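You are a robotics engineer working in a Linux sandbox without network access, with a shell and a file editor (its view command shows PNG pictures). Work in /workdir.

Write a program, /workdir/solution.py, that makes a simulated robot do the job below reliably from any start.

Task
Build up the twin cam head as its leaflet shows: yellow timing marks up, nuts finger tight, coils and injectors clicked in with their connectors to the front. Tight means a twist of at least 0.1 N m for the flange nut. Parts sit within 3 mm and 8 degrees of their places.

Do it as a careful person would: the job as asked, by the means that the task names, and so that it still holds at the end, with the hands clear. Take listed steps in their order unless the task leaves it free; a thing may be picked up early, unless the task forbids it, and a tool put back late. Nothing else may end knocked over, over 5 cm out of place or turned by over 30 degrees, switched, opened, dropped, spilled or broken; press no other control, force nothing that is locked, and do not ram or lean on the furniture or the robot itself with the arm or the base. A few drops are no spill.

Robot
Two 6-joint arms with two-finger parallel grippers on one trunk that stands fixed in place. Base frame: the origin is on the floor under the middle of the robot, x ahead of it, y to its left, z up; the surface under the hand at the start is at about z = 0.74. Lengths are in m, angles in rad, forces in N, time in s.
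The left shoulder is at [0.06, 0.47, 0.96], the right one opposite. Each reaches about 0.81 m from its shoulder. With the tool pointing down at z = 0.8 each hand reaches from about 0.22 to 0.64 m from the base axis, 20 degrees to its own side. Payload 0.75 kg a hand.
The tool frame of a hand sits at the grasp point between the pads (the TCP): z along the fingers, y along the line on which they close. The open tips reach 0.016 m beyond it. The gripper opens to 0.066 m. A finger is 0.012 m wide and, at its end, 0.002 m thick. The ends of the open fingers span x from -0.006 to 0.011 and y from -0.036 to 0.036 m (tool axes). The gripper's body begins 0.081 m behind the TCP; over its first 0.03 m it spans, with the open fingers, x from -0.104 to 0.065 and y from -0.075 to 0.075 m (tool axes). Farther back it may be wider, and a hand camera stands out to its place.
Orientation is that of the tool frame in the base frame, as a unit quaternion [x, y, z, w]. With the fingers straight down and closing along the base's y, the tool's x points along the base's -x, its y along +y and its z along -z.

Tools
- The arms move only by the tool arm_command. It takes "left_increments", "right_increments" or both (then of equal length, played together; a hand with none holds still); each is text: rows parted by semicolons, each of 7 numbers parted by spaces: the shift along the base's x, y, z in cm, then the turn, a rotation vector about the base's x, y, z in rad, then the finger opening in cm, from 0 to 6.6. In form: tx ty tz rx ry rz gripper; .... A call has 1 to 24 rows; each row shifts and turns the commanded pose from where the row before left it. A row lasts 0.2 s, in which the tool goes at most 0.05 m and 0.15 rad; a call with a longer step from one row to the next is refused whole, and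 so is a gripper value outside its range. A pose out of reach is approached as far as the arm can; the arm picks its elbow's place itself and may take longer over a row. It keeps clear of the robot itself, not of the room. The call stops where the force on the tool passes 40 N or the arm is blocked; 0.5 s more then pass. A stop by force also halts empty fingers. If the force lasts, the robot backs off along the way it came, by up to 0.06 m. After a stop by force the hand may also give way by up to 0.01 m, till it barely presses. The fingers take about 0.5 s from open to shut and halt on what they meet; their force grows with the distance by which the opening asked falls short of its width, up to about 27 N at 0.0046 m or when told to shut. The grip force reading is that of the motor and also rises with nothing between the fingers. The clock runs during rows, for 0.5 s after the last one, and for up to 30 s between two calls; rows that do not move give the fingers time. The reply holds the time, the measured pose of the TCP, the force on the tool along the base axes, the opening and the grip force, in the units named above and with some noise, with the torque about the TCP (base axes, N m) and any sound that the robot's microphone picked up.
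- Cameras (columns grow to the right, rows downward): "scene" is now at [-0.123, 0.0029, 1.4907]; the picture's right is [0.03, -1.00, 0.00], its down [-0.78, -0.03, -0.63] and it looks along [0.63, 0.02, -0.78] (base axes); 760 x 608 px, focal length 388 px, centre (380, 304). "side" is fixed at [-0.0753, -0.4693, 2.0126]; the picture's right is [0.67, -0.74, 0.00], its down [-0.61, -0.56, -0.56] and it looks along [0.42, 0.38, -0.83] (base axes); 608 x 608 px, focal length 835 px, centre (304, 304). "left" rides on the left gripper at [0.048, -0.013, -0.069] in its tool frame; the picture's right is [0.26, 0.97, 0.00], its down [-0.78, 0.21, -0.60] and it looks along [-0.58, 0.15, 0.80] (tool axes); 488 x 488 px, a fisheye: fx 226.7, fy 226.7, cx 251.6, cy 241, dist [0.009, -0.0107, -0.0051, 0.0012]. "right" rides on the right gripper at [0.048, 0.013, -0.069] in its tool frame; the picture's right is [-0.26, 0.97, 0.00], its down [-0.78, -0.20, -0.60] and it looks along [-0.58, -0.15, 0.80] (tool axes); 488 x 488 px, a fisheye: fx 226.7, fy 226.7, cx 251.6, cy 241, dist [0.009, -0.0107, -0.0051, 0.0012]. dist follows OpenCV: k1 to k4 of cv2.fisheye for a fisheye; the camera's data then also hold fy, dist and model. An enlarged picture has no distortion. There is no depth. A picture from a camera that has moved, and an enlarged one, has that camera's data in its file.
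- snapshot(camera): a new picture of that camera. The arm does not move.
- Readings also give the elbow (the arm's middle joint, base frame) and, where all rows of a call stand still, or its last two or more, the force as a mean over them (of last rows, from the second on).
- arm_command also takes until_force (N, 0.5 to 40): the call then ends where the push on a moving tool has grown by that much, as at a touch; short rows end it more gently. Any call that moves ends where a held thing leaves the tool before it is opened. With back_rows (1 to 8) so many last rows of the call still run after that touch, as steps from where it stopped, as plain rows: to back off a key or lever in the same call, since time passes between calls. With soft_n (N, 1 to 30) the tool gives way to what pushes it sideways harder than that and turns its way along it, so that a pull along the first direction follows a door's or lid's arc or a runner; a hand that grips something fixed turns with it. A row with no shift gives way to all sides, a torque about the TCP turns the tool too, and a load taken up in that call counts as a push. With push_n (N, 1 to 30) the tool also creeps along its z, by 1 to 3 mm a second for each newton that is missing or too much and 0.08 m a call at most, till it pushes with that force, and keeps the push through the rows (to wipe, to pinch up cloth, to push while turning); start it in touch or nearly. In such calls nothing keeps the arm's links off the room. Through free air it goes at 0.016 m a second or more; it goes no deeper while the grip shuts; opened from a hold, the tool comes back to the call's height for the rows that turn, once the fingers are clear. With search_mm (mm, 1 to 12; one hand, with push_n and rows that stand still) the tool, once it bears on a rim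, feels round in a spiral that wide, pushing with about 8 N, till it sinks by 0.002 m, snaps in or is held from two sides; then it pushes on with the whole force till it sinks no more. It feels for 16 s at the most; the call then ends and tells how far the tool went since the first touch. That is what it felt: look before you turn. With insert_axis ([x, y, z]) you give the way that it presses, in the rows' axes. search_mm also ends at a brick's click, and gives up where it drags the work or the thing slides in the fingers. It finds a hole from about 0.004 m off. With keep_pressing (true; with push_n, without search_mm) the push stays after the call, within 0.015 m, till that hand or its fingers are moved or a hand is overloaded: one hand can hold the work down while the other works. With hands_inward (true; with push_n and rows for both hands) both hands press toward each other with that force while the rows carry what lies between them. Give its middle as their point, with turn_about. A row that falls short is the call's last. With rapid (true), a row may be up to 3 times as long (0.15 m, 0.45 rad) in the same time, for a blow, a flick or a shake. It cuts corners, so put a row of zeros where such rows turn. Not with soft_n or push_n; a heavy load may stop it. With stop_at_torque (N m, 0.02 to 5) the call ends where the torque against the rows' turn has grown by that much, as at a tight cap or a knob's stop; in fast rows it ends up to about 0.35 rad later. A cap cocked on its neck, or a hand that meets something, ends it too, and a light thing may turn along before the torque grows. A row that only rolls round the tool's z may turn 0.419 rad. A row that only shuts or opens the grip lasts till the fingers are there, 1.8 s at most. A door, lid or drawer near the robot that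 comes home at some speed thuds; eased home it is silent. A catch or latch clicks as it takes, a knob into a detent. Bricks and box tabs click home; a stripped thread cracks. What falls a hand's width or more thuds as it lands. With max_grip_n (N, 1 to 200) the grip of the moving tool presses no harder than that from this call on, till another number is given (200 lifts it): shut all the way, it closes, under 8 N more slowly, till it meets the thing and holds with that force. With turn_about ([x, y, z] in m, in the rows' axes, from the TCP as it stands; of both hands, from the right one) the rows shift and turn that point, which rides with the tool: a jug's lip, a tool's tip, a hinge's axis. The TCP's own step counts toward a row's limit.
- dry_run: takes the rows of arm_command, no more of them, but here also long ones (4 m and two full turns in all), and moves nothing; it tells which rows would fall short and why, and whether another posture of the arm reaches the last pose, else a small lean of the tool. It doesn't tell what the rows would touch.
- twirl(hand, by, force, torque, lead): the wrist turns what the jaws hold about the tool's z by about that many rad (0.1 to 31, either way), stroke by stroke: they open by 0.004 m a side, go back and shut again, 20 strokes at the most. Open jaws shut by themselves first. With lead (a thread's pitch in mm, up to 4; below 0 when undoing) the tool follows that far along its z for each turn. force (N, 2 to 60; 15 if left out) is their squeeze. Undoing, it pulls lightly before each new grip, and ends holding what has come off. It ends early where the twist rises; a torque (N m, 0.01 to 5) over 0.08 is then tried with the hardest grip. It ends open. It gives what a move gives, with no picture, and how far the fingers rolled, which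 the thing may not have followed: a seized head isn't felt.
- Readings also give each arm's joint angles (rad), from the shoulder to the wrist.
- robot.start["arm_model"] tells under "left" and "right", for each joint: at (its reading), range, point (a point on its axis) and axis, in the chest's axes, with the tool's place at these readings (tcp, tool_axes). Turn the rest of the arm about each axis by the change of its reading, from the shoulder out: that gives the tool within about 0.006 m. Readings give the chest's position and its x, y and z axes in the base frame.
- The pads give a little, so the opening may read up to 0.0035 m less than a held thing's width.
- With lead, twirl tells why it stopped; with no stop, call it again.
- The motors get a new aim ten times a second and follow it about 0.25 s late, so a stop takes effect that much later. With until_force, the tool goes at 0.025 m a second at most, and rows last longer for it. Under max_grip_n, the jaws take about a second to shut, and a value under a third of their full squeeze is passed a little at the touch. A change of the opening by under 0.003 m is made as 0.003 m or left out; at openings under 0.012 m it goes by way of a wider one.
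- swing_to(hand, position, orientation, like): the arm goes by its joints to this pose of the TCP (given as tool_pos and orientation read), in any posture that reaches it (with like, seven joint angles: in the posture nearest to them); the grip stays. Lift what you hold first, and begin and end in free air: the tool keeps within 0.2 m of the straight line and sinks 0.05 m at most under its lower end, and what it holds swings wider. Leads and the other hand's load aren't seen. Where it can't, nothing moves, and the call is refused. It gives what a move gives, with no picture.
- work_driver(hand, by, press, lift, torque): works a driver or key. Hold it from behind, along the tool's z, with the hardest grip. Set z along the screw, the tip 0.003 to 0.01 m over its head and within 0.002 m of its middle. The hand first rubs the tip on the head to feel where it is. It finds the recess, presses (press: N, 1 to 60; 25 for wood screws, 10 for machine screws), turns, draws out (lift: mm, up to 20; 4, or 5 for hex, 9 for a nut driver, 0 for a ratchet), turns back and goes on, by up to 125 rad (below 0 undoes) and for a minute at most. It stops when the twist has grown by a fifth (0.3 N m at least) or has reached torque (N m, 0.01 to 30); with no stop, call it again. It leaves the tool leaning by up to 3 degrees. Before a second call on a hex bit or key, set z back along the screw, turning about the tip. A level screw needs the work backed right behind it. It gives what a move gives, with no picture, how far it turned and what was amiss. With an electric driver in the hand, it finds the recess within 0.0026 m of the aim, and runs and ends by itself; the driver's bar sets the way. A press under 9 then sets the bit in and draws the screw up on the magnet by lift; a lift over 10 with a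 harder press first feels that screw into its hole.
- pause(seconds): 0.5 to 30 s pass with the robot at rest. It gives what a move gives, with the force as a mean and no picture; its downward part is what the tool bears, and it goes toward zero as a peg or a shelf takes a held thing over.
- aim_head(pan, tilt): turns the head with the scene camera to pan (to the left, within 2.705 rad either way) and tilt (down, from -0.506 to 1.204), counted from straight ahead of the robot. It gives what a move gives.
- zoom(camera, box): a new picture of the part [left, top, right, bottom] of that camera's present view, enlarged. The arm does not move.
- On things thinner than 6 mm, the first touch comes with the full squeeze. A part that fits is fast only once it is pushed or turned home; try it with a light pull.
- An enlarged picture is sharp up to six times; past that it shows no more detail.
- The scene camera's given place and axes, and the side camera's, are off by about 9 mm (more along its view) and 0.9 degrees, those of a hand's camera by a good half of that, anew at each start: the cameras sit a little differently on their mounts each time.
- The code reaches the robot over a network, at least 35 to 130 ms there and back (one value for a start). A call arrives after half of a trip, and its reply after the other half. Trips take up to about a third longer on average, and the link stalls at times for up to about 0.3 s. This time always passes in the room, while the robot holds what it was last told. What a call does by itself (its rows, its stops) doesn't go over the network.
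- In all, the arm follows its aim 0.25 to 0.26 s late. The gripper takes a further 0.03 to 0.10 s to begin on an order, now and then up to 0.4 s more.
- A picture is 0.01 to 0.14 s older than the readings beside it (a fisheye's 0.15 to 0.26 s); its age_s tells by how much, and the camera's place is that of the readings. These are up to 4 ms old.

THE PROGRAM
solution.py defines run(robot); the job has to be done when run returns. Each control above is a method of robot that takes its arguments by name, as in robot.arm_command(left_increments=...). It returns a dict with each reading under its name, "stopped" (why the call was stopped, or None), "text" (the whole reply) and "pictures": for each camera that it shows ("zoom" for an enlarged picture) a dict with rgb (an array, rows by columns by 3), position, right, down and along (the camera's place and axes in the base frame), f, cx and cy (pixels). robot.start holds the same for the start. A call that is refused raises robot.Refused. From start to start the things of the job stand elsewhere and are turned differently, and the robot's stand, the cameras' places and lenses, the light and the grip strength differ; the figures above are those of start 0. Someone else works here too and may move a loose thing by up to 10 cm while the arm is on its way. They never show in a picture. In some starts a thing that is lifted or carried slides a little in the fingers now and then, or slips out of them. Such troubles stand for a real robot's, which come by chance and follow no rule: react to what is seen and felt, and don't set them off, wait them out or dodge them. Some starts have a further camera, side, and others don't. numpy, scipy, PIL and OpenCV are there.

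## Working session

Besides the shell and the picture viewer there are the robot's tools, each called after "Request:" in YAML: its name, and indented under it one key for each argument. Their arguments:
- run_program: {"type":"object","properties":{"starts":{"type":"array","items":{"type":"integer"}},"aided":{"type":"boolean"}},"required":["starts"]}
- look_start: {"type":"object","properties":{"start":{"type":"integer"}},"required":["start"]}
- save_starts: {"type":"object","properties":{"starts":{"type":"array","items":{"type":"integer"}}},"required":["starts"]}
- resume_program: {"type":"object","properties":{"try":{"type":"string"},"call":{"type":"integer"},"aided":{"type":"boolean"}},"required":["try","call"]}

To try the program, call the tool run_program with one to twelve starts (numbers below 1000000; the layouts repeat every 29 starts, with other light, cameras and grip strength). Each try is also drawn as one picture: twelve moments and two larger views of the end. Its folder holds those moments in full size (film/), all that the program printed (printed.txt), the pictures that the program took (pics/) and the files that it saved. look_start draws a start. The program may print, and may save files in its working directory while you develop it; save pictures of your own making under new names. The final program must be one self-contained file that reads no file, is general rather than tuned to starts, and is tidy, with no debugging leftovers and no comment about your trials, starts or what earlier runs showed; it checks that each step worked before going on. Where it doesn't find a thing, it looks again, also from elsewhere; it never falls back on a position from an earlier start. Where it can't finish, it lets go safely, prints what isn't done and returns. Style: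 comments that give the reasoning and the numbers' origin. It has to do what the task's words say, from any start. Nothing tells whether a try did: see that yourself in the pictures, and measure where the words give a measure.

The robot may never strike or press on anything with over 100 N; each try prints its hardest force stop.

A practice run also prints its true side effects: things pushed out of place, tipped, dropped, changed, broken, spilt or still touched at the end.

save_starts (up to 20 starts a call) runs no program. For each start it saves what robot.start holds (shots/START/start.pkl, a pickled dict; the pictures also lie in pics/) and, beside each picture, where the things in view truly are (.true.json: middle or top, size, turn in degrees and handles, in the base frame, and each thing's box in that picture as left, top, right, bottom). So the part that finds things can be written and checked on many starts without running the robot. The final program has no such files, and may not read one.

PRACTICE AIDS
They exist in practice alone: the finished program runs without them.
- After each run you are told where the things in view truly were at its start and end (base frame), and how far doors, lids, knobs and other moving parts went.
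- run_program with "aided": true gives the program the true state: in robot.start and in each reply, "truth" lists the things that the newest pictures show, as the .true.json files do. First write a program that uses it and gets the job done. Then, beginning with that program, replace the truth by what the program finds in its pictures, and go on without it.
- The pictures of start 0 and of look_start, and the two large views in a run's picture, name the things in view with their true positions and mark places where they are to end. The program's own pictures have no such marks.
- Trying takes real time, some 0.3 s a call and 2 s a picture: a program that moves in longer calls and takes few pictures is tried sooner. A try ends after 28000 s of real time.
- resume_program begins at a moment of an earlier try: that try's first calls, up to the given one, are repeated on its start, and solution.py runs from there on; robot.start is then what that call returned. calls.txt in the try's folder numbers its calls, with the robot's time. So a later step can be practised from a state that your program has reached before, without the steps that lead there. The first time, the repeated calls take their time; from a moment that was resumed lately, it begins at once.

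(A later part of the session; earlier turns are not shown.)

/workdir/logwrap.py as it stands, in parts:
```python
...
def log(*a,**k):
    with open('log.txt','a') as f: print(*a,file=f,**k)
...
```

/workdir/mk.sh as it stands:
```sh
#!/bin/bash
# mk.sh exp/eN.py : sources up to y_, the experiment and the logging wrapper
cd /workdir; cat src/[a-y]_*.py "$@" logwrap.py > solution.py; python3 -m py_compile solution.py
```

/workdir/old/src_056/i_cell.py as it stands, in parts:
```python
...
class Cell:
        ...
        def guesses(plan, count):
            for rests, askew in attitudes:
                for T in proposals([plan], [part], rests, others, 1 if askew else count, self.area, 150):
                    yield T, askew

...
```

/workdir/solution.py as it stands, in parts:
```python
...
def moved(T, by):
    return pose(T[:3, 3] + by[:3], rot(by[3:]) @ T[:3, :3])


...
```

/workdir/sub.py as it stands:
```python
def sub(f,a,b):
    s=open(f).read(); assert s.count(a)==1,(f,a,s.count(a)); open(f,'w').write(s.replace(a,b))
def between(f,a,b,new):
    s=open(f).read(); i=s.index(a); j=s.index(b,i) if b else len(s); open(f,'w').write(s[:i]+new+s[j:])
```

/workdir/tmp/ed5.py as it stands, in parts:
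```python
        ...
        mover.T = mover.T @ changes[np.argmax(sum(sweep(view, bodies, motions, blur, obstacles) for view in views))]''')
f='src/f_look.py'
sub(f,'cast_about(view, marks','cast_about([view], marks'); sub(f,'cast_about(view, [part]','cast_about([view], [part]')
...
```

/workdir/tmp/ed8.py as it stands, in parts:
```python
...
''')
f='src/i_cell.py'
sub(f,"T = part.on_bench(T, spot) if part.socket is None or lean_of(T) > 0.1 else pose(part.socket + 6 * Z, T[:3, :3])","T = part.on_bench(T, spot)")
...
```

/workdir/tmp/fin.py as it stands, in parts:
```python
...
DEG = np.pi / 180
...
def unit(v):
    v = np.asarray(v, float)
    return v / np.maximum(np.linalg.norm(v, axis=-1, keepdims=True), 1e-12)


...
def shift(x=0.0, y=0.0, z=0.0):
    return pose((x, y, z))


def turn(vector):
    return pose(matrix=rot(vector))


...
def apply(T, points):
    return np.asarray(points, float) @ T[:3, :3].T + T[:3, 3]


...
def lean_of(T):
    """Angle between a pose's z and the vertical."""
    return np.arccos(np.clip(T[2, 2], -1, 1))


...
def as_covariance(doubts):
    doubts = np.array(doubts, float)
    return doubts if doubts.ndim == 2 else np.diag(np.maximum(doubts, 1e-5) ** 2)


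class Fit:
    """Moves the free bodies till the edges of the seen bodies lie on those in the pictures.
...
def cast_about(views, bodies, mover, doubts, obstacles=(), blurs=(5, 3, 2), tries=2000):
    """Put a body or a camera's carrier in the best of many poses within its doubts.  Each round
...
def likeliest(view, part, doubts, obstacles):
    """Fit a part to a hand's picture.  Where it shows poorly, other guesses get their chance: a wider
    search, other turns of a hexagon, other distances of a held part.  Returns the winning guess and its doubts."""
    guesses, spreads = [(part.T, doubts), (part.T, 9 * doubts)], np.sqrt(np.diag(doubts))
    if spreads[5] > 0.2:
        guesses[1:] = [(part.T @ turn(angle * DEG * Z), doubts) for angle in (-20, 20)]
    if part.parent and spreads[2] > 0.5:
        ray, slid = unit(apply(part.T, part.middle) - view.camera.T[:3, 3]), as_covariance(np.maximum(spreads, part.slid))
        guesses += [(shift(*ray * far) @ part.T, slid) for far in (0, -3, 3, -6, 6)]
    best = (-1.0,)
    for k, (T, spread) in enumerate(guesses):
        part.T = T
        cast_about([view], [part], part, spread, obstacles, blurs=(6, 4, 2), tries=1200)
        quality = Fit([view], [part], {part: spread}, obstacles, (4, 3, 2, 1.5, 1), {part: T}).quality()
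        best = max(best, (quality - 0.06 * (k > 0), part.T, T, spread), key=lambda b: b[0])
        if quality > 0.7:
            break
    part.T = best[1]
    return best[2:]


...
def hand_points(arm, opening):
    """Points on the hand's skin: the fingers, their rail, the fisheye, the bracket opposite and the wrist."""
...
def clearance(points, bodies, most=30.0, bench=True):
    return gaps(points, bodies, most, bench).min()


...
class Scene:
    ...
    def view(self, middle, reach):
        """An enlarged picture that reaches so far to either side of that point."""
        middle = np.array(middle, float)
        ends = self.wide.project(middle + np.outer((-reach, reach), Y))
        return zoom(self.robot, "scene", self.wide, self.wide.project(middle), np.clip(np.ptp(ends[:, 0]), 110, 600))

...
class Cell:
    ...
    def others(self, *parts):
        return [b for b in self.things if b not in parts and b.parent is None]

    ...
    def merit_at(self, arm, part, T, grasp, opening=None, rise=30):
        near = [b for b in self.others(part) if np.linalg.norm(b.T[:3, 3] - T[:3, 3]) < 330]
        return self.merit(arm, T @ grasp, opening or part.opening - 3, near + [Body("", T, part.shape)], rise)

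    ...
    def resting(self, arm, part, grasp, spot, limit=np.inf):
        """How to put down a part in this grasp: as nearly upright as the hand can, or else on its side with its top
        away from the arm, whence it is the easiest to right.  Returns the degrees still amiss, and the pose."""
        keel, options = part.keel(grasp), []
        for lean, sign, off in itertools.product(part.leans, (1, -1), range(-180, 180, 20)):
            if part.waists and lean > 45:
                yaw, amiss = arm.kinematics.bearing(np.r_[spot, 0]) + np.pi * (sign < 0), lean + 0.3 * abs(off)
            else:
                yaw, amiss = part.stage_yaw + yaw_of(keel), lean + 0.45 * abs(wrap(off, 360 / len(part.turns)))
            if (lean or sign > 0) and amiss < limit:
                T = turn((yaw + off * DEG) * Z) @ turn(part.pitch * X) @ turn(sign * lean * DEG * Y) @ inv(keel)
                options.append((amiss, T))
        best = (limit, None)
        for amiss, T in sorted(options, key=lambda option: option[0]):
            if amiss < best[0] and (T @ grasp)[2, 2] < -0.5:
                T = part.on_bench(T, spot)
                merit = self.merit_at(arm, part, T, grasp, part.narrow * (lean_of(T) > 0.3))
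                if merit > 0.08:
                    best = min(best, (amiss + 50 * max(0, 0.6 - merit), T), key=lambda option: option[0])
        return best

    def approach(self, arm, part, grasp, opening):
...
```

```bash
cd /workdir && python3 - <<'E'
from sub import *
between('src/f_look.py','    guesses, spreads = [(part.T, doubts)','    part.T = best[1]','''    guesses, spreads = [(part.T, doubts, 0), (part.T, 9 * doubts, 1)], np.sqrt(np.diag(doubts))
    if spreads[5] > 0.2:
        guesses[1:] = [(part.T @ turn(angle * DEG * Z), doubts, 1) for angle in (-20, 20)]
    if part.parent and spreads[2] > 0.5:
        ray, slid = unit(apply(part.T, part.middle) - view.camera.T[:3, 3]), as_covariance(np.maximum(spreads, part.slid))
        guesses += [(shift(*ray * far) @ part.T, slid, 1 + bool(far and part.slid)) for far in (0, -3, 3, -6, 6)]
    best = (-1.0,)
    for T, spread, unlikely in guesses:
        part.T = T
        cast_about([view], [part], part, spread, obstacles, blurs=(6, 4, 2), tries=1200)
        quality = Fit([view], [part], {part: spread}, obstacles, (4, 3, 2, 1.5, 1), {part: T}).quality()
        log('   guess', unlikely, '%.2f' % quality)
        best = max(best, (quality - 0.06 * unlikely, part.T, T, spread), key=lambda b: b[0])
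        if quality > 0.7:
            break
''')
sub('src/i_cell.py','''                merit = self.merit_at(arm, part, T, grasp, part.narrow * (lean_of(T) > 0.3))
                if merit > 0.08:
''','''                merit = self.merit_at(arm, part, T, grasp, part.narrow * (lean_of(T) > 0.3))
                if part.length and merit > 0.08:        # the hand leaves a long part along its fingers
                    amiss += 40 * (clearance(apply(T @ grasp @ shift(z=-55), hand_points(arm, part.opening)), self.others()) < 3)
                if merit > 0.08:
''')
E
sed -n 45,68p src/f_look.py; python3 fin.py /tmp/x.py; awk 'length>128{print FILENAME": "FNR": "length": "$0}' /tmp/x.py; cat exp/full.py; cat exp/base.py; cat logwrap.py
```

```text
def likeliest(view, part, doubts, obstacles):
    """Fit a part to a hand's picture.  Where it shows poorly, other guesses get their chance: a wider
    search, other turns of a hexagon, other distances of a held part.  Returns the winning guess and its doubts."""
    guesses, spreads = [(part.T, doubts, 0), (part.T, 9 * doubts, 1)], np.sqrt(np.diag(doubts))
    if spreads[5] > 0.2:
        guesses[1:] = [(part.T @ turn(angle * DEG * Z), doubts, 1) for angle in (-20, 20)]
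    if part.parent and spreads[2] > 0.5:
        ray, slid = unit(apply(part.T, part.middle) - view.camera.T[:3, 3]), as_covariance(np.maximum(spreads, part.slid))
        guesses += [(shift(*ray * far) @ part.T, slid, 1 + bool(far and part.slid)) for far in (0, -3, 3, -6, 6)]
    best = (-1.0,)
    for T, spread, unlikely in guesses:
        part.T = T
        cast_about([view], [part], part, spread, obstacles, blurs=(6, 4, 2), tries=1200)
        quality = Fit([view], [part], {part: spread}, obstacles, (4, 3, 2, 1.5, 1), {part: T}).quality()
        log('   guess', unlikely, '%.2f' % quality)
        best = max(best, (quality - 0.06 * unlikely, part.T, T, spread), key=lambda b: b[0])
        if quality > 0.7:
            break
    part.T = best[1]
    return best[2:]
undefined []
never read []
attr never read set()
 unused in agrees {'view'}
 unused in keel {'grasp'}
 unused in keel {'grasp'}
2567 lines; longest 135 over 130: 1 over 120: 40
/tmp/x.py: 1011: 130:             if q is None or np.abs(q - path[-1]).max() > 0.9 or q[4] < min(0, self.q[4] - 0.1):     # the wrist must not fold over
/tmp/x.py: 1022: 129:             drive.learn(self.q, np.sign(lead) * (gentle & (np.sign(lead) * (self.q - path[0]) > 0.003) & (np.abs(lead) >= band)))
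/tmp/x.py: 1108: 129:         (sag, band), lever = drive.slack(q), apply(self.hand.T, point) - self.hand.T[:3, 3] + T[:3, :3] @ Calibration.TIPS[:3, 3]
/tmp/x.py: 1493: 130:         score = sum(sample(plan.scores([Body("", part.T, shape)]).astype(np.float32), at)[:, 0] for plan, at in zip(plans, cells))
/tmp/x.py: 1620: 129:         self.askew = np.abs(corners - apply(self.T, self.shape.corners)).max() > 3 or clearance(corners, others, bench=False) < 0
/tmp/x.py: 1858: 129:                     amiss += 40 * (clearance(apply(T @ grasp @ shift(z=-55), hand_points(arm, part.opening)), self.others()) < 3)
/tmp/x.py: 1868: 130:                 least = min(least, self.merit_at(arm, part, part.T, inv(part.T) @ backed(part.T @ grasp, back), opening - 1.5, 0))
/tmp/x.py: 1880: 130:                 risk += sum(40 / (1 + np.sum((difference(part.T @ grasp, T) / np.repeat((20, 0.3), 3)) ** 2)) for T in part.tried)
/tmp/x.py: 2105: 135:             least = 0.1 if moves or not part.fetch else 0.6 if fetch_merit > 0 else 0.3     # rather than stretch for it, have it moved
/tmp/x.py: 2459: 129:                 height = max(height + np.clip(nut.T[2, 3] - foot[2] - 0.3 - height, -0.7, 0.7), 0)     # it looks 0.3 mm too high
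def experiment(robot):
    c=Job(robot); c.survey(); c.calibrate(); checkpoint(c,'cal'); whole(c)


def draw(view,fit,scale=1.5):
    im=cv2.resize(view.rgb,None,fx=scale,fy=scale,interpolation=cv2.INTER_CUBIC)
    for e in fit.edges:
        if e.view is not view: continue
        for p,a,o,s in zip(e.pixels,e.along,e.offset,e.strength):
            c=(0,255,0) if abs(o)<1 and s>0.15 else (255,0,255)
            p1=((p+0.5-a*1.2)*scale-0.5)*16; p2=((p+0.5+a*1.2)*scale-0.5)*16
            cv2.line(im,tuple(np.round(p1).astype(int)),tuple(np.round(p2).astype(int)),c,1,cv2.LINE_AA,4)
    return im
NSHOW=[0]; MAXBAD=[1]; DUMP=(); CELL=[None]
def show(fit,tag):
    vs=list(dict.fromkeys(e.view for e in fit.edges)); NSHOW[0]+=1; log('  [v%03d]'%NSHOW[0],end='')
    if vs and DUMP and tag in DUMP:
        v=vs[-1]; b=[e.body for e in fit.edges if e.body.name==tag and e.body in fit.free]
        c=CELL[0]
        if b and c and (b[0].parent is c.left.hand or not b[0].placed): pickle.dump(dict(held=b[0].parent is c.left.hand,hand=c.left.hand.T,head=c.head.T,truth=nut_truth(c,c.left,b[0].centre),pic=dict(rgb=v.rgb,f=v.f,cx=v.centre[0],cy=v.centre[1],dist=v.dist,model='fisheye' if v.dist is not None else ''),cam=v.camera.world,part=b[0].world,
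            fingers=[f.world for a in (CELL[0].left,CELL[0].right) for f in a.fingers]),open('d%03d_%s.pkl'%(NSHOW[0],tag),'wb'))
    if vs: cv2.imwrite('v%03d_%s.jpg'%(NSHOW[0],tag),np.hstack([draw(v,fit,732/v.rgb.shape[0])[:730] for v in vs])[...,::-1])
def six(d): return np.r_[d[:3],d[3:]/DEG].round(2)
def nut_truth(c,arm,at):
    if 'truth' not in c.robot.start: return ''
    at=apply(shift(595,125,740)@inv(c.head.T),at)
    tr=[t for t in c.robot.snapshot(camera=arm.side).get('truth',[]) if 'flange nut' in t['name']]
    if not tr: return None
    t=min(tr,key=lambda t:np.linalg.norm(np.array(t['centre'])*1000-at)); return np.array(t['centre'])*1000-at,t['tilt'],t['yaw']
def film(c,tag,at,reach=120):
    v=c.scene.view(at,reach); NSHOW[0]+=1; cv2.imwrite('v%03d_%s.jpg'%(NSHOW[0],tag),v.rgb[...,::-1])
def whole(c,first=0,last=99,skip=()):
    CELL[0]=c; bad=[]
    for k,s in enumerate(c.steps()):
        if first<=k<=last and k not in skip:
            try: c.do(*s)
            except Trouble as t:
                print('FAILED',k,t); log('FAILED',k,t); bad.append(k)
                if len(bad)>MAXBAD[0] or 8<=k<=11: break
                s[1].placed=True
            checkpoint(c,'s%02d'%k)
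    c.leave(); film(c,'end',c.head.T[:3,3]+100*Z,170); print('ALL DONE' if not bad else 'NOT DONE',bad)
def truth_of(c,part):
    if 'truth' not in c.robot.start: return ''
    at=apply(shift(595,125,740)@inv(c.head.T),part.centre); key={'camshaft':'camshaft','tappet':'tappet','bridge':'bridge','nut':'flange nut'}.get(part.name,part.name)
    r=c.robot.snapshot(camera='scene'); NSHOW[0]+=1; cv2.imwrite('v%03d_trouble.jpg'%NSHOW[0],np.asarray(r['pictures']['scene']['rgb'])[...,::-1])
    tr=sorted([t for t in r.get('truth',[]) if key in t['name']],key=lambda t:np.linalg.norm(np.array(t['centre'])*1000-at))[:2]
    return 'v%03d'%NSHOW[0],at.round(),[(np.array(t['centre'])*1000,t['tilt'],t['yaw']) for t in tr]
def report(t): pass
def dump_case(c,wanted,overview):
    if any(p.fallen for p in c.parts()):
        c.case=dict(wanted=wanted,overview=overview); checkpoint(c,'case%d'%c.robot.n); del c.case
def _gs(s): return {k:v for k,v in s.__dict__.items() if k not in('smooth','fields')}
def dump_site(c,part,views,middle,loose):
    n=c.robot.n; others=c.others(*[b for b in c.parts() if b.fallen]); truth=c.robot.snapshot(camera='scene').get('truth')
    pickle.dump(dict(part=part.name,T=part.T,middle=middle,loose=loose,head=c.head.T,truth=truth,others=[(b.name,b.T) for b in others],views=[(v.rgb,v.f,v.centre,v.camera.T,v.dist) for v in views]),open('site%d.pkl'%n,'wb')); log('   [site%d]'%n,end='')


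# ---- development only
import pickle, time, traceback
np.set_printoptions(precision=2, suppress=True, linewidth=200)
LOG=[]
class Logged:
    def __init__(s,robot): s._r=robot; s.start=robot.start; s.Refused=robot.Refused; s.n=0; s.add('start',{},robot.start)
    def add(s,name,kw,r):
        d={k:v for k,v in r.items() if k not in('pictures',)}; d['call']=name; d['kw']=kw; d['n']=s.n
        d['pictures']={k:{a:b for a,b in p.items() if a!='rgb'} for k,p in r.get('pictures',{}).items()}
        LOG.append(d)
    def __getattr__(s,name):
        f=getattr(s._r,name)
        def call(**kw):
            r=f(**kw); s.n+=1; s.add(name,kw,r); return r
        return call
def log(*a,**k):
    with open('log.txt','a') as f: print(*a,file=f,**k)
def note(**kw): LOG[-1].setdefault('notes',{}).update(kw)
def run(robot):
    try: experiment(Logged(robot))
    except Exception: print(traceback.format_exc())
    finally: pickle.dump(LOG,open('log.pkl','wb')); import resource; u=resource.getrusage(0); log('PEAK MB',u.ru_maxrss//1024,'cpu',u.ru_utime)
class _P(pickle.Pickler):
    def persistent_id(s,o):
        if isinstance(o,Logged): return 'robot'
        if isinstance(o,type) and globals().get(o.__name__) is o and o.__module__==__name__: return 'class '+o.__name__
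    def reducer_override(s,o):
        if type(o).__module__==__name__ and not isinstance(o,(type,Logged)) and hasattr(o,'__dict__') and not callable(o): return (object.__new__,(type(o),),_gs(o) if isinstance(o,View) else o.__dict__)
        return NotImplemented
def checkpoint(cell,name):
    with open('ck_%s.pkl'%name,'wb') as f: _P(f).dump((cell,cell.robot.n))
    log('== checkpoint',name,'call',cell.robot.n)

def _ss(s,d): s.__dict__.update(d); s.fields={}
View.__setstate__=_ss
def restore(robot,path):
    class U(pickle.Unpickler):
        def persistent_load(s,p): return robot if p=='robot' else globals()[p[6:]]
    cell,robot.n=U(open(path,'rb')).load(); return cell
```

```bash
cd /workdir && python3 - <<'E'
from sub import *
sub('src/i_cell.py','''                    amiss += 40 * (clearance(apply(T @ grasp @ shift(z=-55), hand_points(arm, part.opening)), self.others()) < 3)
''','''                    gone = apply(T @ grasp @ shift(z=-55), hand_points(arm, part.opening))
                    amiss += 40 * (clearance(gone, self.others(part)) < 3)
''')
sub('src/i_cell.py','''            least = 0.1 if moves or not part.fetch else 0.6 if fetch_merit > 0 else 0.3     # rather than stretch for it, have it moved
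''','''            # Rather than stretch for it, have it moved.
            least = 0.1 if moves or not part.fetch else 0.6 if fetch_merit > 0 else 0.3
''')
E
rm -rf runs/073_start25/pics; ./mk.sh exp/base.py exp/full.py && cp -r src old/src_079 && cp solution.py old/dev_079.py
```

```text
(no output)
```

Request:
run_program:
  starts: [52,56,71,72,73,74,75,134,77]

```text
start 52: the program ran to its end; ended at 2632 s after 1458 calls; force stops 0; side effects: none; picture: runs/079_start52/film.png
truly, at the start (base frame, m): bucket tappet middle [0.525, 0.325, 0.755], turned -90.0 degrees; bucket tappet middle [0.525, 0.377, 0.755], turned -90.0 degrees; bucket tappet middle [0.525, 0.429, 0.755], turned -90.0 degrees; bucket tappet middle [0.525, 0.481, 0.755], turned -90.0 degrees; bucket tappet middle [0.581, 0.325, 0.755], turned -90.0 degrees; bucket tappet middle [0.581, 0.377, 0.755], turned -90.0 degrees; bucket tappet middle [0.581, 0.429, 0.755], turned -90.0 degrees; bucket tappet middle [0.581, 0.481, 0.755], turned -90.0 degrees; blue banded camshaft middle [0.619, -0.18, 0.773], turned -90.0 degrees; red banded camshaft middle [0.683, -0.18, 0.773], turned -90.0 degrees; bearing bridge middle [0.544, -0.117, 0.749], turned 1.0 degrees; bearing bridge middle [0.437, -0.143, 0.749], turned -30.0 degrees; flange nut middle [0.45, -0.258, 0.746], turned -96.0 degrees; flange nut middle [0.509, -0.34, 0.746], turned -62.0 degrees; flange nut middle [0.538, -0.245, 0.746], turned -81.0 degrees; flange nut middle [0.429, -0.299, 0.746], turned -112.0 degrees
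truly, at the end (base frame, m): bucket tappet middle [0.55, 0.063, 0.823], turned -89.0 degrees; bucket tappet middle [0.55, 0.099, 0.823], turned -162.0 degrees; bucket tappet middle [0.55, 0.151, 0.823], turned -120.0 degrees; bucket tappet middle [0.55, 0.187, 0.823], turned -165.0 degrees; bucket tappet middle [0.64, 0.063, 0.823], turned -89.0 degrees; bucket tappet middle [0.64, 0.099, 0.823], turned -106.0 degrees; bucket tappet middle [0.64, 0.151, 0.823], turned -150.0 degrees; bucket tappet middle [0.64, 0.187, 0.823], turned -105.0 degrees; blue banded camshaft middle [0.55, 0.131, 0.85], turned -90.0 degrees; red banded camshaft middle [0.64, 0.13, 0.85], turned -90.0 degrees; bearing bridge middle [0.596, 0.22, 0.859], turned 90.0 degrees; bearing bridge middle [0.596, 0.03, 0.859], turned 90.0 degrees; flange nut middle [0.525, 0.03, 0.875], turned 34.0 degrees; flange nut middle [0.665, 0.22, 0.875], turned 121.0 degrees; flange nut middle [0.525, 0.22, 0.875], turned 49.0 degrees; flange nut middle [0.665, 0.03, 0.875], turned 50.0 degrees
ALL DONE []

start 56: the program ran to its end; ended at 2578 s after 1380 calls; force stops 1, the hardest at 40 N; side effects: none; picture: runs/079_start56/film.png
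truly, at the start (base frame, m): bucket tappet middle [0.525, 0.325, 0.755], turned -90.0 degrees; bucket tappet middle [0.525, 0.377, 0.755], turned -90.0 degrees; bucket tappet middle [0.525, 0.429, 0.755], turned -90.0 degrees; bucket tappet middle [0.525, 0.481, 0.755], turned -90.0 degrees; bucket tappet middle [0.581, 0.325, 0.755], turned -90.0 degrees; bucket tappet middle [0.581, 0.377, 0.755], turned -90.0 degrees; bucket tappet middle [0.581, 0.429, 0.755], turned -90.0 degrees; bucket tappet middle [0.581, 0.481, 0.755], turned -90.0 degrees; blue banded camshaft middle [0.619, -0.18, 0.773], turned -90.0 degrees; red banded camshaft middle [0.683, -0.18, 0.773], turned -90.0 degrees; bearing bridge middle [0.552, -0.126, 0.749], turned 1.0 degrees; bearing bridge middle [0.456, -0.1, 0.749], turned 5.0 degrees; flange nut middle [0.457, -0.265, 0.746], turned -98.0 degrees; flange nut middle [0.509, -0.202, 0.746], turned -77.0 degrees; flange nut middle [0.512, -0.152, 0.746], turned -115.0 degrees; flange nut middle [0.538, -0.315, 0.746], turned -95.0 degrees
truly, at the end (base frame, m): bucket tappet middle [0.55, 0.063, 0.823], turned -89.0 degrees; bucket tappet middle [0.55, 0.099, 0.823], turned -165.0 degrees; bucket tappet middle [0.55, 0.151, 0.823], turned -120.0 degrees; bucket tappet middle [0.55, 0.187, 0.823], turned 180.0 degrees; bucket tappet middle [0.64, 0.063, 0.823], turned -90.0 degrees; bucket tappet middle [0.64, 0.099, 0.823], turned -105.0 degrees; bucket tappet middle [0.64, 0.151, 0.823], turned -150.0 degrees; bucket tappet middle [0.64, 0.187, 0.823], turned -104.0 degrees; blue banded camshaft middle [0.55, 0.13, 0.85], turned -90.0 degrees; red banded camshaft middle [0.64, 0.131, 0.85], turned -90.0 degrees; bearing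 bridge middle [0.596, 0.22, 0.859], turned 90.0 degrees; bearing bridge middle [0.596, 0.03, 0.859], turned 90.0 degrees; flange nut middle [0.665, 0.03, 0.875], turned 49.0 degrees; flange nut middle [0.525, 0.03, 0.875], turned -26.0 degrees; flange nut middle [0.665, 0.22, 0.875], turned 3.0 degrees; flange nut middle [0.525, 0.22, 0.875], turned 49.0 degrees
ALL DONE []

start 71: the program ran to its end; ended at 2524 s after 1353 calls; force stops 0; side effects: none; picture: runs/079_start71/film.png
truly, at the start (base frame, m): bucket tappet middle [0.525, 0.325, 0.755], turned -90.0 degrees; bucket tappet middle [0.525, 0.377, 0.755], turned -90.0 degrees; bucket tappet middle [0.525, 0.429, 0.755], turned -90.0 degrees; bucket tappet middle [0.525, 0.481, 0.755], turned -90.0 degrees; bucket tappet middle [0.581, 0.325, 0.755], turned -90.0 degrees; bucket tappet middle [0.581, 0.377, 0.755], turned -90.0 degrees; bucket tappet middle [0.581, 0.429, 0.755], turned -90.0 degrees; bucket tappet middle [0.581, 0.481, 0.755], turned -90.0 degrees; blue banded camshaft middle [0.619, -0.18, 0.773], turned -90.0 degrees; red banded camshaft middle [0.683, -0.18, 0.773], turned -90.0 degrees; bearing bridge middle [0.552, -0.147, 0.749], turned -6.0 degrees; bearing bridge middle [0.457, -0.151, 0.749], turned -27.0 degrees; flange nut middle [0.544, -0.257, 0.746], turned -103.0 degrees; flange nut middle [0.557, -0.294, 0.746], turned -97.0 degrees; flange nut middle [0.47, -0.274, 0.746], turned -99.0 degrees; flange nut middle [0.509, -0.294, 0.746], turned -98.0 degrees
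truly, at the end (base frame, m): bucket tappet middle [0.55, 0.063, 0.823], turned -87.0 degrees; bucket tappet middle [0.55, 0.099, 0.823], turned -165.0 degrees; bucket tappet middle [0.55, 0.151, 0.823], turned -120.0 degrees; bucket tappet middle [0.55, 0.187, 0.823], turned -179.0 degrees; bucket tappet middle [0.64, 0.063, 0.823], turned -90.0 degrees; bucket tappet middle [0.64, 0.099, 0.823], turned -180.0 degrees; bucket tappet middle [0.64, 0.151, 0.823], turned -76.0 degrees; bucket tappet middle [0.64, 0.187, 0.823], turned -89.0 degrees; blue banded camshaft middle [0.55, 0.13, 0.85], turned -90.0 degrees; red banded camshaft middle [0.64, 0.131, 0.85], turned -90.0 degrees; bearing bridge middle [0.595, 0.22, 0.859], turned 90.0 degrees; bearing bridge middle [0.596, 0.03, 0.859], turned 90.0 degrees; flange nut middle [0.665, 0.22, 0.875], turned 61.0 degrees; flange nut middle [0.525, 0.22, 0.875], turned 50.0 degrees; flange nut middle [0.665, 0.03, 0.875], turned 48.0 degrees; flange nut middle [0.525, 0.03, 0.875], turned -28.0 degrees
ALL DONE []

start 72: the program ran to its end; ended at 2493 s after 1345 calls; force stops 1, the hardest at 40 N; side effects: none; picture: runs/079_start72/film.png
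truly, at the start (base frame, m): bucket tappet middle [0.525, 0.325, 0.755], turned -90.0 degrees; bucket tappet middle [0.525, 0.377, 0.755], turned -90.0 degrees; bucket tappet middle [0.525, 0.429, 0.755], turned -90.0 degrees; bucket tappet middle [0.525, 0.481, 0.755], turned -90.0 degrees; bucket tappet middle [0.581, 0.325, 0.755], turned -90.0 degrees; bucket tappet middle [0.581, 0.377, 0.755], turned -90.0 degrees; bucket tappet middle [0.581, 0.429, 0.755], turned -90.0 degrees; bucket tappet middle [0.581, 0.481, 0.755], turned -90.0 degrees; blue banded camshaft middle [0.619, -0.18, 0.773], turned -90.0 degrees; red banded camshaft middle [0.683, -0.18, 0.773], turned -90.0 degrees; bearing bridge middle [0.559, -0.142, 0.749], turned 0.0 degrees; bearing bridge middle [0.457, -0.108, 0.749], turned 17.0 degrees; flange nut middle [0.435, -0.214, 0.746], turned -124.0 degrees; flange nut middle [0.543, -0.339, 0.746], turned -113.0 degrees; flange nut middle [0.521, -0.195, 0.746], turned -88.0 degrees; flange nut middle [0.442, -0.267, 0.746], turned -94.0 degrees
truly, at the end (base frame, m): bucket tappet middle [0.55, 0.063, 0.823], turned -90.0 degrees; bucket tappet middle [0.55, 0.099, 0.823], turned -165.0 degrees; bucket tappet middle [0.55, 0.151, 0.823], turned -120.0 degrees; bucket tappet middle [0.55, 0.187, 0.823], turned 177.0 degrees; bucket tappet middle [0.64, 0.063, 0.823], turned -91.0 degrees; bucket tappet middle [0.64, 0.099, 0.823], turned -179.0 degrees; bucket tappet middle [0.64, 0.151, 0.823], turned -76.0 degrees; bucket tappet middle [0.64, 0.187, 0.823], turned -134.0 degrees; blue banded camshaft middle [0.55, 0.131, 0.85], turned -90.0 degrees; red banded camshaft middle [0.64, 0.131, 0.85], turned -90.0 degrees; bearing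 bridge middle [0.596, 0.22, 0.859], turned 90.0 degrees; bearing bridge middle [0.596, 0.03, 0.859], turned 90.0 degrees; flange nut middle [0.665, 0.03, 0.875], turned 50.0 degrees; flange nut middle [0.525, 0.22, 0.875], turned -12.0 degrees; flange nut middle [0.665, 0.22, 0.875], turned 4.0 degrees; flange nut middle [0.525, 0.03, 0.875], turned 35.0 degrees
ALL DONE []

start 73: the program ran to its end; ended at 2605 s after 1377 calls; force stops 0; side effects: none; picture: runs/079_start73/film.png
truly, at the start (base frame, m): bucket tappet middle [0.525, 0.325, 0.755], turned -90.0 degrees; bucket tappet middle [0.525, 0.377, 0.755], turned -90.0 degrees; bucket tappet middle [0.525, 0.429, 0.755], turned -90.0 degrees; bucket tappet middle [0.525, 0.481, 0.755], turned -90.0 degrees; bucket tappet middle [0.581, 0.325, 0.755], turned -90.0 degrees; bucket tappet middle [0.581, 0.377, 0.755], turned -90.0 degrees; bucket tappet middle [0.581, 0.429, 0.755], turned -90.0 degrees; bucket tappet middle [0.581, 0.481, 0.755], turned -90.0 degrees; blue banded camshaft middle [0.619, -0.18, 0.773], turned -90.0 degrees; red banded camshaft middle [0.683, -0.18, 0.773], turned -90.0 degrees; bearing bridge middle [0.546, -0.137, 0.749], turned -2.0 degrees; bearing bridge middle [0.408, -0.003, 0.749], turned 34.0 degrees; flange nut middle [0.433, -0.166, 0.746], turned -92.0 degrees; flange nut middle [0.665, -0.34, 0.746], turned -113.0 degrees; flange nut middle [0.452, -0.248, 0.746], turned -83.0 degrees; flange nut middle [0.404, -0.29, 0.746], turned -85.0 degrees
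truly, at the end (base frame, m): bucket tappet middle [0.55, 0.063, 0.823], turned -90.0 degrees; bucket tappet middle [0.55, 0.099, 0.823], turned -90.0 degrees; bucket tappet middle [0.55, 0.151, 0.823], turned -120.0 degrees; bucket tappet middle [0.55, 0.187, 0.823], turned -165.0 degrees; bucket tappet middle [0.64, 0.063, 0.823], turned -90.0 degrees; bucket tappet middle [0.64, 0.099, 0.823], turned 180.0 degrees; bucket tappet middle [0.64, 0.151, 0.823], turned -74.0 degrees; bucket tappet middle [0.64, 0.187, 0.823], turned -136.0 degrees; blue banded camshaft middle [0.55, 0.13, 0.85], turned -90.0 degrees; red banded camshaft middle [0.64, 0.131, 0.85], turned -90.0 degrees; bearing bridge middle [0.595, 0.22, 0.859], turned 90.0 degrees; bearing bridge middle [0.596, 0.03, 0.859], turned 90.0 degrees; flange nut middle [0.525, 0.03, 0.875], turned -89.0 degrees; flange nut middle [0.525, 0.22, 0.875], turned -15.0 degrees; flange nut middle [0.665, 0.22, 0.875], turned 3.0 degrees; flange nut middle [0.665, 0.03, 0.875], turned 108.0 degrees
ALL DONE []

start 74: the program ran to its end; ended at 2219 s after 1031 calls; force stops 0; side effects: none; picture: runs/079_start74/film.png
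truly, at the start (base frame, m): bucket tappet middle [0.525, 0.325, 0.755], turned -90.0 degrees; bucket tappet middle [0.525, 0.377, 0.755], turned -90.0 degrees; bucket tappet middle [0.525, 0.429, 0.755], turned -90.0 degrees; bucket tappet middle [0.525, 0.481, 0.755], turned -90.0 degrees; bucket tappet middle [0.581, 0.325, 0.755], turned -90.0 degrees; bucket tappet middle [0.581, 0.377, 0.755], turned -90.0 degrees; bucket tappet middle [0.581, 0.429, 0.755], turned -90.0 degrees; bucket tappet middle [0.581, 0.481, 0.755], turned -90.0 degrees; blue banded camshaft middle [0.619, -0.18, 0.773], turned -90.0 degrees; red banded camshaft middle [0.683, -0.18, 0.773], turned -90.0 degrees; bearing bridge middle [0.463, -0.081, 0.749], turned 1.0 degrees; bearing bridge middle [0.421, -0.073, 0.749], turned 2.0 degrees; flange nut middle [0.47, -0.26, 0.746], turned -61.0 degrees; flange nut middle [0.545, -0.331, 0.746], turned -72.0 degrees; flange nut middle [0.565, -0.265, 0.746], turned -104.0 degrees; flange nut middle [0.474, -0.31, 0.746], turned -111.0 degrees
truly, at the end (base frame, m): bucket tappet middle [0.55, 0.063, 0.823], turned -90.0 degrees; bucket tappet middle [0.55, 0.099, 0.823], turned -164.0 degrees; bucket tappet middle [0.55, 0.151, 0.823], turned -120.0 degrees; bucket tappet middle [0.55, 0.187, 0.823], turned 180.0 degrees; bucket tappet middle [0.64, 0.063, 0.823], turned -90.0 degrees; bucket tappet middle [0.64, 0.099, 0.823], turned 180.0 degrees; bucket tappet middle [0.64, 0.151, 0.823], turned -151.0 degrees; bucket tappet middle [0.64, 0.187, 0.823], turned -91.0 degrees; blue banded camshaft middle [0.51, -0.18, 0.76], turned -80.0 degrees; red banded camshaft middle [0.683, -0.18, 0.773], turned -90.0 degrees; bearing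 bridge middle [0.455, -0.082, 0.749], turned 7.0 degrees; bearing bridge middle [0.421, -0.073, 0.749], turned 2.0 degrees; flange nut middle [0.47, -0.26, 0.746], turned -61.0 degrees; flange nut middle [0.545, -0.331, 0.746], turned -72.0 degrees; flange nut middle [0.509, -0.278, 0.746], turned -160.0 degrees; flange nut middle [0.474, -0.31, 0.746], turned -111.0 degrees
FAILED 8 the camshaft could not be fitted
NOT DONE [8]

start 75: the program ran to its end; ended at 2497 s after 1371 calls; force stops 0; side effects: none; picture: runs/079_start75/film.png
truly, at the start (base frame, m): bucket tappet middle [0.525, 0.325, 0.755], turned -90.0 degrees; bucket tappet middle [0.525, 0.377, 0.755], turned -90.0 degrees; bucket tappet middle [0.525, 0.428, 0.755], turned -101.0 degrees; bucket tappet middle [0.525, 0.481, 0.755], turned -90.0 degrees; bucket tappet middle [0.581, 0.325, 0.755], turned -90.0 degrees; bucket tappet middle [0.581, 0.377, 0.755], turned -90.0 degrees; bucket tappet middle [0.581, 0.429, 0.755], turned -90.0 degrees; bucket tappet middle [0.581, 0.481, 0.755], turned -90.0 degrees; blue banded camshaft middle [0.619, -0.18, 0.773], turned -90.0 degrees; red banded camshaft middle [0.683, -0.18, 0.773], turned -90.0 degrees; bearing bridge middle [0.442, -0.073, 0.749], turned 11.0 degrees; bearing bridge middle [0.503, -0.11, 0.749], turned -8.0 degrees; flange nut middle [0.561, -0.132, 0.746], turned -104.0 degrees; flange nut middle [0.529, -0.342, 0.746], turned -95.0 degrees; flange nut middle [0.382, -0.178, 0.746], turned -84.0 degrees; flange nut middle [0.482, -0.316, 0.746], turned -130.0 degrees
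truly, at the end (base frame, m): bucket tappet middle [0.55, 0.063, 0.823], turned -90.0 degrees; bucket tappet middle [0.55, 0.099, 0.823], turned -166.0 degrees; bucket tappet middle [0.55, 0.151, 0.823], turned -131.0 degrees; bucket tappet middle [0.55, 0.187, 0.823], turned -165.0 degrees; bucket tappet middle [0.64, 0.063, 0.823], turned -91.0 degrees; bucket tappet middle [0.64, 0.099, 0.823], turned 180.0 degrees; bucket tappet middle [0.64, 0.151, 0.823], turned -75.0 degrees; bucket tappet middle [0.64, 0.187, 0.823], turned -91.0 degrees; blue banded camshaft middle [0.55, 0.13, 0.85], turned -90.0 degrees; red banded camshaft middle [0.64, 0.13, 0.85], turned -90.0 degrees; bearing bridge middle [0.596, 0.03, 0.859], turned 90.0 degrees; bearing bridge middle [0.595, 0.22, 0.859], turned 90.0 degrees; flange nut middle [0.525, 0.22, 0.875], turned -11.0 degrees; flange nut middle [0.665, 0.22, 0.875], turned 121.0 degrees; flange nut middle [0.665, 0.03, 0.875], turned 50.0 degrees; flange nut middle [0.525, 0.03, 0.875], turned 36.0 degrees
ALL DONE []

start 134: the program ran to its end; ended at 2527 s after 1401 calls; force stops 0; side effects: none; picture: runs/079_start134/film.png
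truly, at the start (base frame, m): bucket tappet middle [0.525, 0.325, 0.755], turned -90.0 degrees; bucket tappet middle [0.525, 0.377, 0.755], turned -90.0 degrees; bucket tappet middle [0.525, 0.429, 0.755], turned -90.0 degrees; bucket tappet middle [0.525, 0.481, 0.755], turned -90.0 degrees; bucket tappet middle [0.581, 0.325, 0.755], turned -90.0 degrees; bucket tappet middle [0.581, 0.377, 0.755], turned -90.0 degrees; bucket tappet middle [0.581, 0.429, 0.755], turned -90.0 degrees; bucket tappet middle [0.581, 0.481, 0.755], turned -90.0 degrees; blue banded camshaft middle [0.619, -0.18, 0.773], turned -90.0 degrees; red banded camshaft middle [0.683, -0.18, 0.773], turned -90.0 degrees; bearing bridge middle [0.547, -0.111, 0.749], turned 3.0 degrees; bearing bridge middle [0.425, -0.032, 0.749], turned 15.0 degrees; flange nut middle [0.458, -0.207, 0.746], turned -95.0 degrees; flange nut middle [0.446, -0.293, 0.746], turned -59.0 degrees; flange nut middle [0.502, -0.242, 0.746], turned -70.0 degrees; flange nut middle [0.528, -0.301, 0.746], turned -114.0 degrees
truly, at the end (base frame, m): bucket tappet middle [0.55, 0.063, 0.823], turned -106.0 degrees; bucket tappet middle [0.55, 0.099, 0.823], turned -90.0 degrees; bucket tappet middle [0.55, 0.151, 0.823], turned -120.0 degrees; bucket tappet middle [0.55, 0.187, 0.823], turned -165.0 degrees; bucket tappet middle [0.64, 0.063, 0.823], turned -90.0 degrees; bucket tappet middle [0.64, 0.099, 0.823], turned -104.0 degrees; bucket tappet middle [0.64, 0.151, 0.823], turned -149.0 degrees; bucket tappet middle [0.64, 0.187, 0.823], turned -105.0 degrees; blue banded camshaft middle [0.55, 0.13, 0.85], turned -90.0 degrees; red banded camshaft middle [0.64, 0.13, 0.85], turned -90.0 degrees; bearing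 bridge middle [0.595, 0.22, 0.859], turned 90.0 degrees; bearing bridge middle [0.595, 0.03, 0.859], turned 90.0 degrees; flange nut middle [0.525, 0.03, 0.875], turned 33.0 degrees; flange nut middle [0.665, 0.03, 0.875], turned 110.0 degrees; flange nut middle [0.665, 0.22, 0.875], turned 124.0 degrees; flange nut middle [0.525, 0.22, 0.875], turned -9.0 degrees
ALL DONE []

start 77: the program ran to its end; ended at 2756 s after 1455 calls; force stops 0; side effects: none; picture: runs/079_start77/film.png
truly, at the start (base frame, m): bucket tappet middle [0.525, 0.325, 0.755], turned -90.0 degrees; bucket tappet middle [0.525, 0.377, 0.755], turned -90.0 degrees; bucket tappet middle [0.525, 0.429, 0.755], turned -90.0 degrees; bucket tappet middle [0.525, 0.481, 0.755], turned -90.0 degrees; bucket tappet middle [0.581, 0.325, 0.755], turned -90.0 degrees; bucket tappet middle [0.581, 0.377, 0.755], turned -90.0 degrees; bucket tappet middle [0.581, 0.429, 0.755], turned -90.0 degrees; bucket tappet middle [0.581, 0.481, 0.755], turned -90.0 degrees; blue banded camshaft middle [0.619, -0.18, 0.773], turned -90.0 degrees; red banded camshaft middle [0.683, -0.18, 0.773], turned -90.0 degrees; bearing bridge middle [0.558, -0.145, 0.749], turned -5.0 degrees; bearing bridge middle [0.48, -0.121, 0.749], turned -15.0 degrees; flange nut middle [0.55, -0.253, 0.746], turned -88.0 degrees; flange nut middle [0.45, -0.278, 0.746], turned -108.0 degrees; flange nut middle [0.418, -0.229, 0.746], turned -104.0 degrees; flange nut middle [0.623, -0.345, 0.746], turned -58.0 degrees
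truly, at the end (base frame, m): bucket tappet middle [0.55, 0.063, 0.823], turned -90.0 degrees; bucket tappet middle [0.55, 0.099, 0.823], turned -180.0 degrees; bucket tappet middle [0.55, 0.151, 0.823], turned -120.0 degrees; bucket tappet middle [0.55, 0.187, 0.823], turned -165.0 degrees; bucket tappet middle [0.64, 0.063, 0.823], turned -90.0 degrees; bucket tappet middle [0.64, 0.099, 0.823], turned -180.0 degrees; bucket tappet middle [0.64, 0.151, 0.823], turned -146.0 degrees; bucket tappet middle [0.64, 0.187, 0.823], turned -105.0 degrees; blue banded camshaft middle [0.55, 0.13, 0.85], turned -90.0 degrees; red banded camshaft middle [0.64, 0.13, 0.85], turned -90.0 degrees; bearing bridge middle [0.595, 0.22, 0.859], turned 90.0 degrees; bearing bridge middle [0.596, 0.03, 0.859], turned 90.0 degrees; flange nut middle [0.665, 0.22, 0.875], turned 121.0 degrees; flange nut middle [0.525, 0.03, 0.875], turned 31.0 degrees; flange nut middle [0.665, 0.03, 0.875], turned 48.0 degrees; flange nut middle [0.525, 0.22, 0.875], turned 47.0 degrees
ALL DONE []
```

```bash
cd /workdir; grep -n "checkpoint s07" runs/079_start74/log.txt; awk '/checkpoint s07/{f=1} f' runs/079_start74/log.txt | grep -v "guess\|sighted" | cut -c1-220 | head -120
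```

```text
274:== checkpoint s07 call 303
== checkpoint s07 call 303
===== fit_camshaft [-45.   0. 110.] attempt 0 t 508.4 call 303
   seam [array([1140. ,  258.4]), array([380. , 258.4]), array([-380. ,  258.4])] [935.5, 935.5, 935.5]
 grasp camshaft left merit 0.90 tool [ 0.64  0.   -0.77] [ 4.5   2.   -5.36]
 grasp camshaft right merit 0.34 tool [ 0.59  0.   -0.81] [ 4.11  2.   -5.66]
 grasp camshaft left merit -1.07 tool [ 0.64  0.   -0.77] [ 4.5   2.   -5.36]
  [v025]  look camshaft marks 0.78 part 0.73 0.73 [-0.36  0.13  0.36 -0.09  2.07 -0.2 ] hand [ 0.02 -0.   -0.03 -0.   -0.   -0.  ]
  at [-1.17 -0.51  0.68  0.03  0.36 -0.46]
  grip 20.6 [-1.06 -0.52  0.79  0.    0.32 -0.45] 29.0
  lifted [ 0.45  2.73 28.78  0.66  7.99 -0.47] [-10.   -3.8  -6.8] t 531.7 call 316
   LOST camshaft [ 541.6  -189.54  813.25    1.34   31.72   -0.78] stopped in row 9 (right hand): the held thing left the tool; the commanded pose is now the measured one None t 534.7
TROUBLE the camshaft slipped out of the fingers 
===== fit_camshaft [-45.   0. 110.] attempt 1 t 534.7 call 317
   seam [array([1140. ,  258.4]), array([380. , 258.4]), array([-380. ,  258.4])] [935.5, 935.5, 935.5]
   changed camshaft [ 545.44 -187.58  771.19] 0.23
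   changed bridge [453.32 -90.61 749.  ] 0.96
  [v026]  spot bridge 0.86 [-7.94 -0.37 -0.05 -0.05  0.    5.33]
   changed nut [ 553.46 -275.78  746.5 ] 1.00
  [v027]  spot nut 0.25 [-3.87 -9.91  0.    0.   -0.   -0.33]
== checkpoint case323 call 323
   [site332]   trials 0.00 0.00 0.00 0.00 0.00 0.00 0.00 0.00
  [v028]   site [ 545.44 -187.58  771.19] 20 -> 0.00 [ 511.57 -180.16  814.22] lean 24
   [site342]   trials 0.00 0.00 0.00 0.00 0.00 0.00 0.00 0.00
  [v029]   site [ 494.47 -158.07  754.  ] 70 -> 0.00 [ 412.76 -141.08  813.35] lean 19
   [site351]   trials 0.00 0.00 0.00 0.00 0.00 0.00 0.00 0.00
  [v030]   site [ 617.97 -196.29  754.  ] 52 -> 0.00 [ 597.06 -213.55  767.03] lean 16
   [site361]   trials 0.00 0.00 0.00 0.00 0.00 0.00 0.00 0.00
  [v031]   site [ 545.44 -187.58  754.  ] 140 -> 0.00 [ 613.91 -190.84  807.13] lean 13
  not found camshaft 0.00 True [ 545.44 -187.58  771.19] z [ 0.53 -0.03  0.85] 
   [site373]   trials 0.01 0.00 0.00 0.00 0.00 0.00 0.00 0.00
  [v032]   site [ 553.46 -275.78  746.5 ] 20 -> 0.00 [ 527.28 -266.22  748.74] lean 94
   [site384]   trials 0.00 0.00 0.02 0.00 0.00 0.52 0.00 0.00
  [v033]   site [ 617.97 -196.29  754.  ] 133 -> 0.53 [ 683.3  -158.67  758.24] lean 138
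   [site394]   trials 0.42 0.00 0.68 0.16 0.16 0.00 0.46 0.12
  [v034]   site [ 494.47 -158.07  754.  ] 151 -> 0.69 [ 495.83 -287.45  747.55] lean 2
  FOUND nut 0.69 False [ 495.83 -287.45  746.3 ] z [0. 0. 1.] 
TROUBLE the camshaft is nowhere to be seen 
===== fit_camshaft [-45.   0. 110.] attempt 2 t 698.2 call 395
   seam [array([1140. ,  258.4]), array([380. , 258.4]), array([-380. ,  258.4])] [935.5, 935.5, 935.5]
   changed camshaft [ 545.44 -187.58  771.19] 0.23
   changed bridge [445.37 -90.98 748.95] 0.85
  [v035]  spot bridge 0.86 [-0.01 -0.01  0.01 -0.    0.01  0.01]
   changed nut [ 495.83 -287.45  746.3 ] 0.98
  [v036]  spot nut 0.69 [ 1.08 -0.15  0.01  0.   -0.    1.01]
== checkpoint case401 call 401
   [site410]   trials 0.00 0.00 0.00 0.00 0.00 0.00 0.00 0.00
  [v037]   site [ 545.44 -187.58  771.19] 20 -> 0.00 [ 559.22 -181.77  777.78] lean 7
   [site420]   trials 0.00 0.00 0.00 0.00 0.00 0.00 0.00 0.00
  [v038]   site [ 494.47 -158.07  754.  ] 70 -> 0.00 [ 514.37 -158.76  804.1 ] lean 15
   [site429]   trials 0.00 0.00 0.00 0.00 0.00 0.00 0.00 0.00
  [v039]   site [ 619.54 -196.49  754.  ] 52 -> 0.00 [ 518.23 -180.3   816.42] lean 13
   [site438]   trials 0.00 0.00 0.00 0.00 0.00 0.00 0.00 0.00
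  [v040]   site [574.11   7.34 826.  ] 79 -> 0.00 [554.91 -57.39 871.5 ] lean 27
   [site449]   trials 0.00 0.00 0.00 0.00 0.00 0.00 0.00 0.00
  [v041]   site [ 545.44 -187.58  754.  ] 140 -> 0.00 [ 609.05 -145.15  811.91] lean 5
  not found camshaft 0.00 True [ 545.44 -187.58  771.19] z [ 0.53 -0.03  0.85] 
TROUBLE the camshaft is nowhere to be seen 
===== fit_camshaft [-45.   0. 110.] attempt 3 t 827.2 call 450
   seam [array([1140. ,  258.4]), array([380. , 258.4]), array([-380. ,  258.4])] [935.5, 935.5, 935.5]
   changed camshaft [ 545.44 -187.58  771.19] 0.23
   changed bridge [445.37 -90.98 748.97] 0.85
  [v042]  spot bridge 0.85 [-0.01  0.    0.01 -0.    0.01 -0.  ]
   changed nut [ 496.91 -287.6   746.31] 1.00
  [v043]  spot nut 0.68 [ 0.02  0.    0.    0.   -0.    0.29]
== checkpoint case456 call 456
   [site465]   trials 0.00 0.00 0.00 0.00 0.00 0.00 0.00 0.00
  [v044]   site [ 545.44 -187.58  771.19] 20 -> 0.00 [ 517.22 -184.    809.44] lean 24
   [site475]   trials 0.00 0.00 0.00 0.00 0.00 0.00 0.00 0.00
  [v045]   site [ 494.47 -158.07  754.  ] 70 -> 0.00 [ 412.52 -140.89  813.96] lean 19
   [site484]   trials 0.00 0.00 0.00 0.00 0.00 0.00 0.00 0.00
  [v046]   site [ 619.54 -196.49  754.  ] 52 -> 0.00 [ 585.35 -233.48  801.01] lean 20
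   [site493]   trials 0.00 0.00 0.00 0.00 0.00 0.00 0.00 0.00
  [v047]   site [571.17   7.32 826.  ] 72 -> 0.00 [481.58 -14.7  856.41] lean 24
   [site503]   trials 0.00 0.00 0.00 0.00 0.00 0.00 0.00 0.00
  [v048]   site [ 545.44 -187.58  754.  ] 140 -> 0.00 [ 625.2  -188.97  801.27] lean 2
  not found camshaft 0.00 True [ 545.44 -187.58  771.19] z [ 0.53 -0.03  0.85] 
TROUBLE the camshaft is nowhere to be seen 
===== fit_camshaft [-45.   0. 110.] attempt 4 t 960.5 call 504
   seam [array([1140. ,  258.4]), array([380. , 258.4]), array([-380. ,  258.4])] [935.5, 935.5, 935.5]
   changed camshaft [ 545.44 -187.58  771.19] 0.23
   changed bridge [445.36 -90.98 748.98] 0.85
  [v049]  spot bridge 0.85 [-0.01  0.    0.01 -0.    0.01  0.  ]
   changed nut [ 496.94 -287.6   746.31] 1.00
  [v050]  spot nut 0.64 [-0.    0.01  0.    0.   -0.    0.11]
== checkpoint case510 call 510
   [site519]   trials 0.00 0.00 0.00 0.00 0.00 0.00 0.00 0.00
  [v051]   site [ 545.44 -187.58  771.19] 20 -> 0.00 [ 543.94 -172.13  790.3 ] lean 13
   [site529]   trials 0.00 0.00 0.00 0.00 0.00 0.00 0.00 0.00
  [v052]   site [ 494.47 -157.56  754.  ] 70 -> 0.00 [437.27 -90.56 809.78] lean 22
   [site538]   trials 0.00 0.00 0.00 0.00 0.00 0.00 0.00 0.00
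  [v053]   site [ 619.54 -196.49  754.  ] 52 -> 0.00 [ 615.76 -154.09  788.87] lean 6
   [site547]   trials 0.00 0.00 0.00 0.00 0.00 0.00 0.00 0.00
  [v054]   site [574.11   7.34 826.  ] 79 -> 0.00 [554.22  13.61 881.06] lean 7
   [site558]   trials 0.00 0.00 0.00 0.00 0.00 0.00 0.00 0.00
  [v055]   site [ 545.44 -187.58  754.  ] 140 -> 0.00 [ 625.59 -188.62  802.63] lean 8
  not found camshaft 0.00 True [ 545.44 -187.58  771.19] z [ 0.53 -0.03  0.85] 
TROUBLE the camshaft is nowhere to be seen 
===== fit_camshaft [-45.   0. 110.] attempt 5 t 1093.6 call 559
   seam [array([1140. ,  258.4]), array([380. , 258.4]), array([-380. ,  258.4])] [935.5, 935.5, 935.5]
   changed camshaft [ 545.44 -187.58  771.19] 0.23
   changed bridge [445.35 -90.98 748.99] 0.85
  [v056]  spot bridge 0.86 [-0.01  0.    0.01 -0.    0.01 -0.  ]
   changed nut [ 496.93 -287.59  746.31] 1.00
  [v057]  spot nut 0.66 [ 0.01  0.    0.    0.   -0.   -0.02]
== checkpoint case565 call 565
   [site572]   trials 0.00 0.00 0.00 0.00 0.00 0.00 0.00 0.00
  [v058]   site [ 537.59 -162.72  754.  ] 70 -> 0.00 [ 449.13 -132.96  811.66] lean 22
   [site583]   trials 0.00 0.00 0.00 0.00 0.00 0.00 0.00 0.00
  [v059]   site [ 545.44 -187.58  771.19] 20 -> 0.00 [ 542.83 -171.72  788.85] lean 16
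   [site592]   trials 0.00 0.00 0.00 0.00 0.00 0.00 0.00 0.00
  [v060]   site [570.44   7.31 826.  ] 72 -> 0.00 [585.97 -22.99 843.51] lean 7
   [site602]   trials 0.00 0.00 0.00 0.00 0.00 0.00 0.00 0.00
  [v061]   site [ 545.44 -187.58  754.  ] 140 -> 0.00 [ 625.46 -188.85  801.68] lean 8
  not found camshaft 0.00 True [ 545.44 -187.58  771.19] z [ 0.53 -0.03  0.85] 
TROUBLE the camshaft is nowhere to be seen 
===== fit_camshaft [-45.   0. 110.] attempt 6 t 1194.8 call 603
   seam [array([1140. ,  258.4]), array([380. , 258.4]), array([-380. ,  258.4])] [935.5, 935.5, 935.5]
   changed camshaft [ 545.44 -187.58  771.19] 0.23
   changed bridge [445.34 -90.98 749.  ] 0.85
  [v062]  spot bridge 0.85 [-0.01  0.    0.01 -0.    0.   -0.  ]
```

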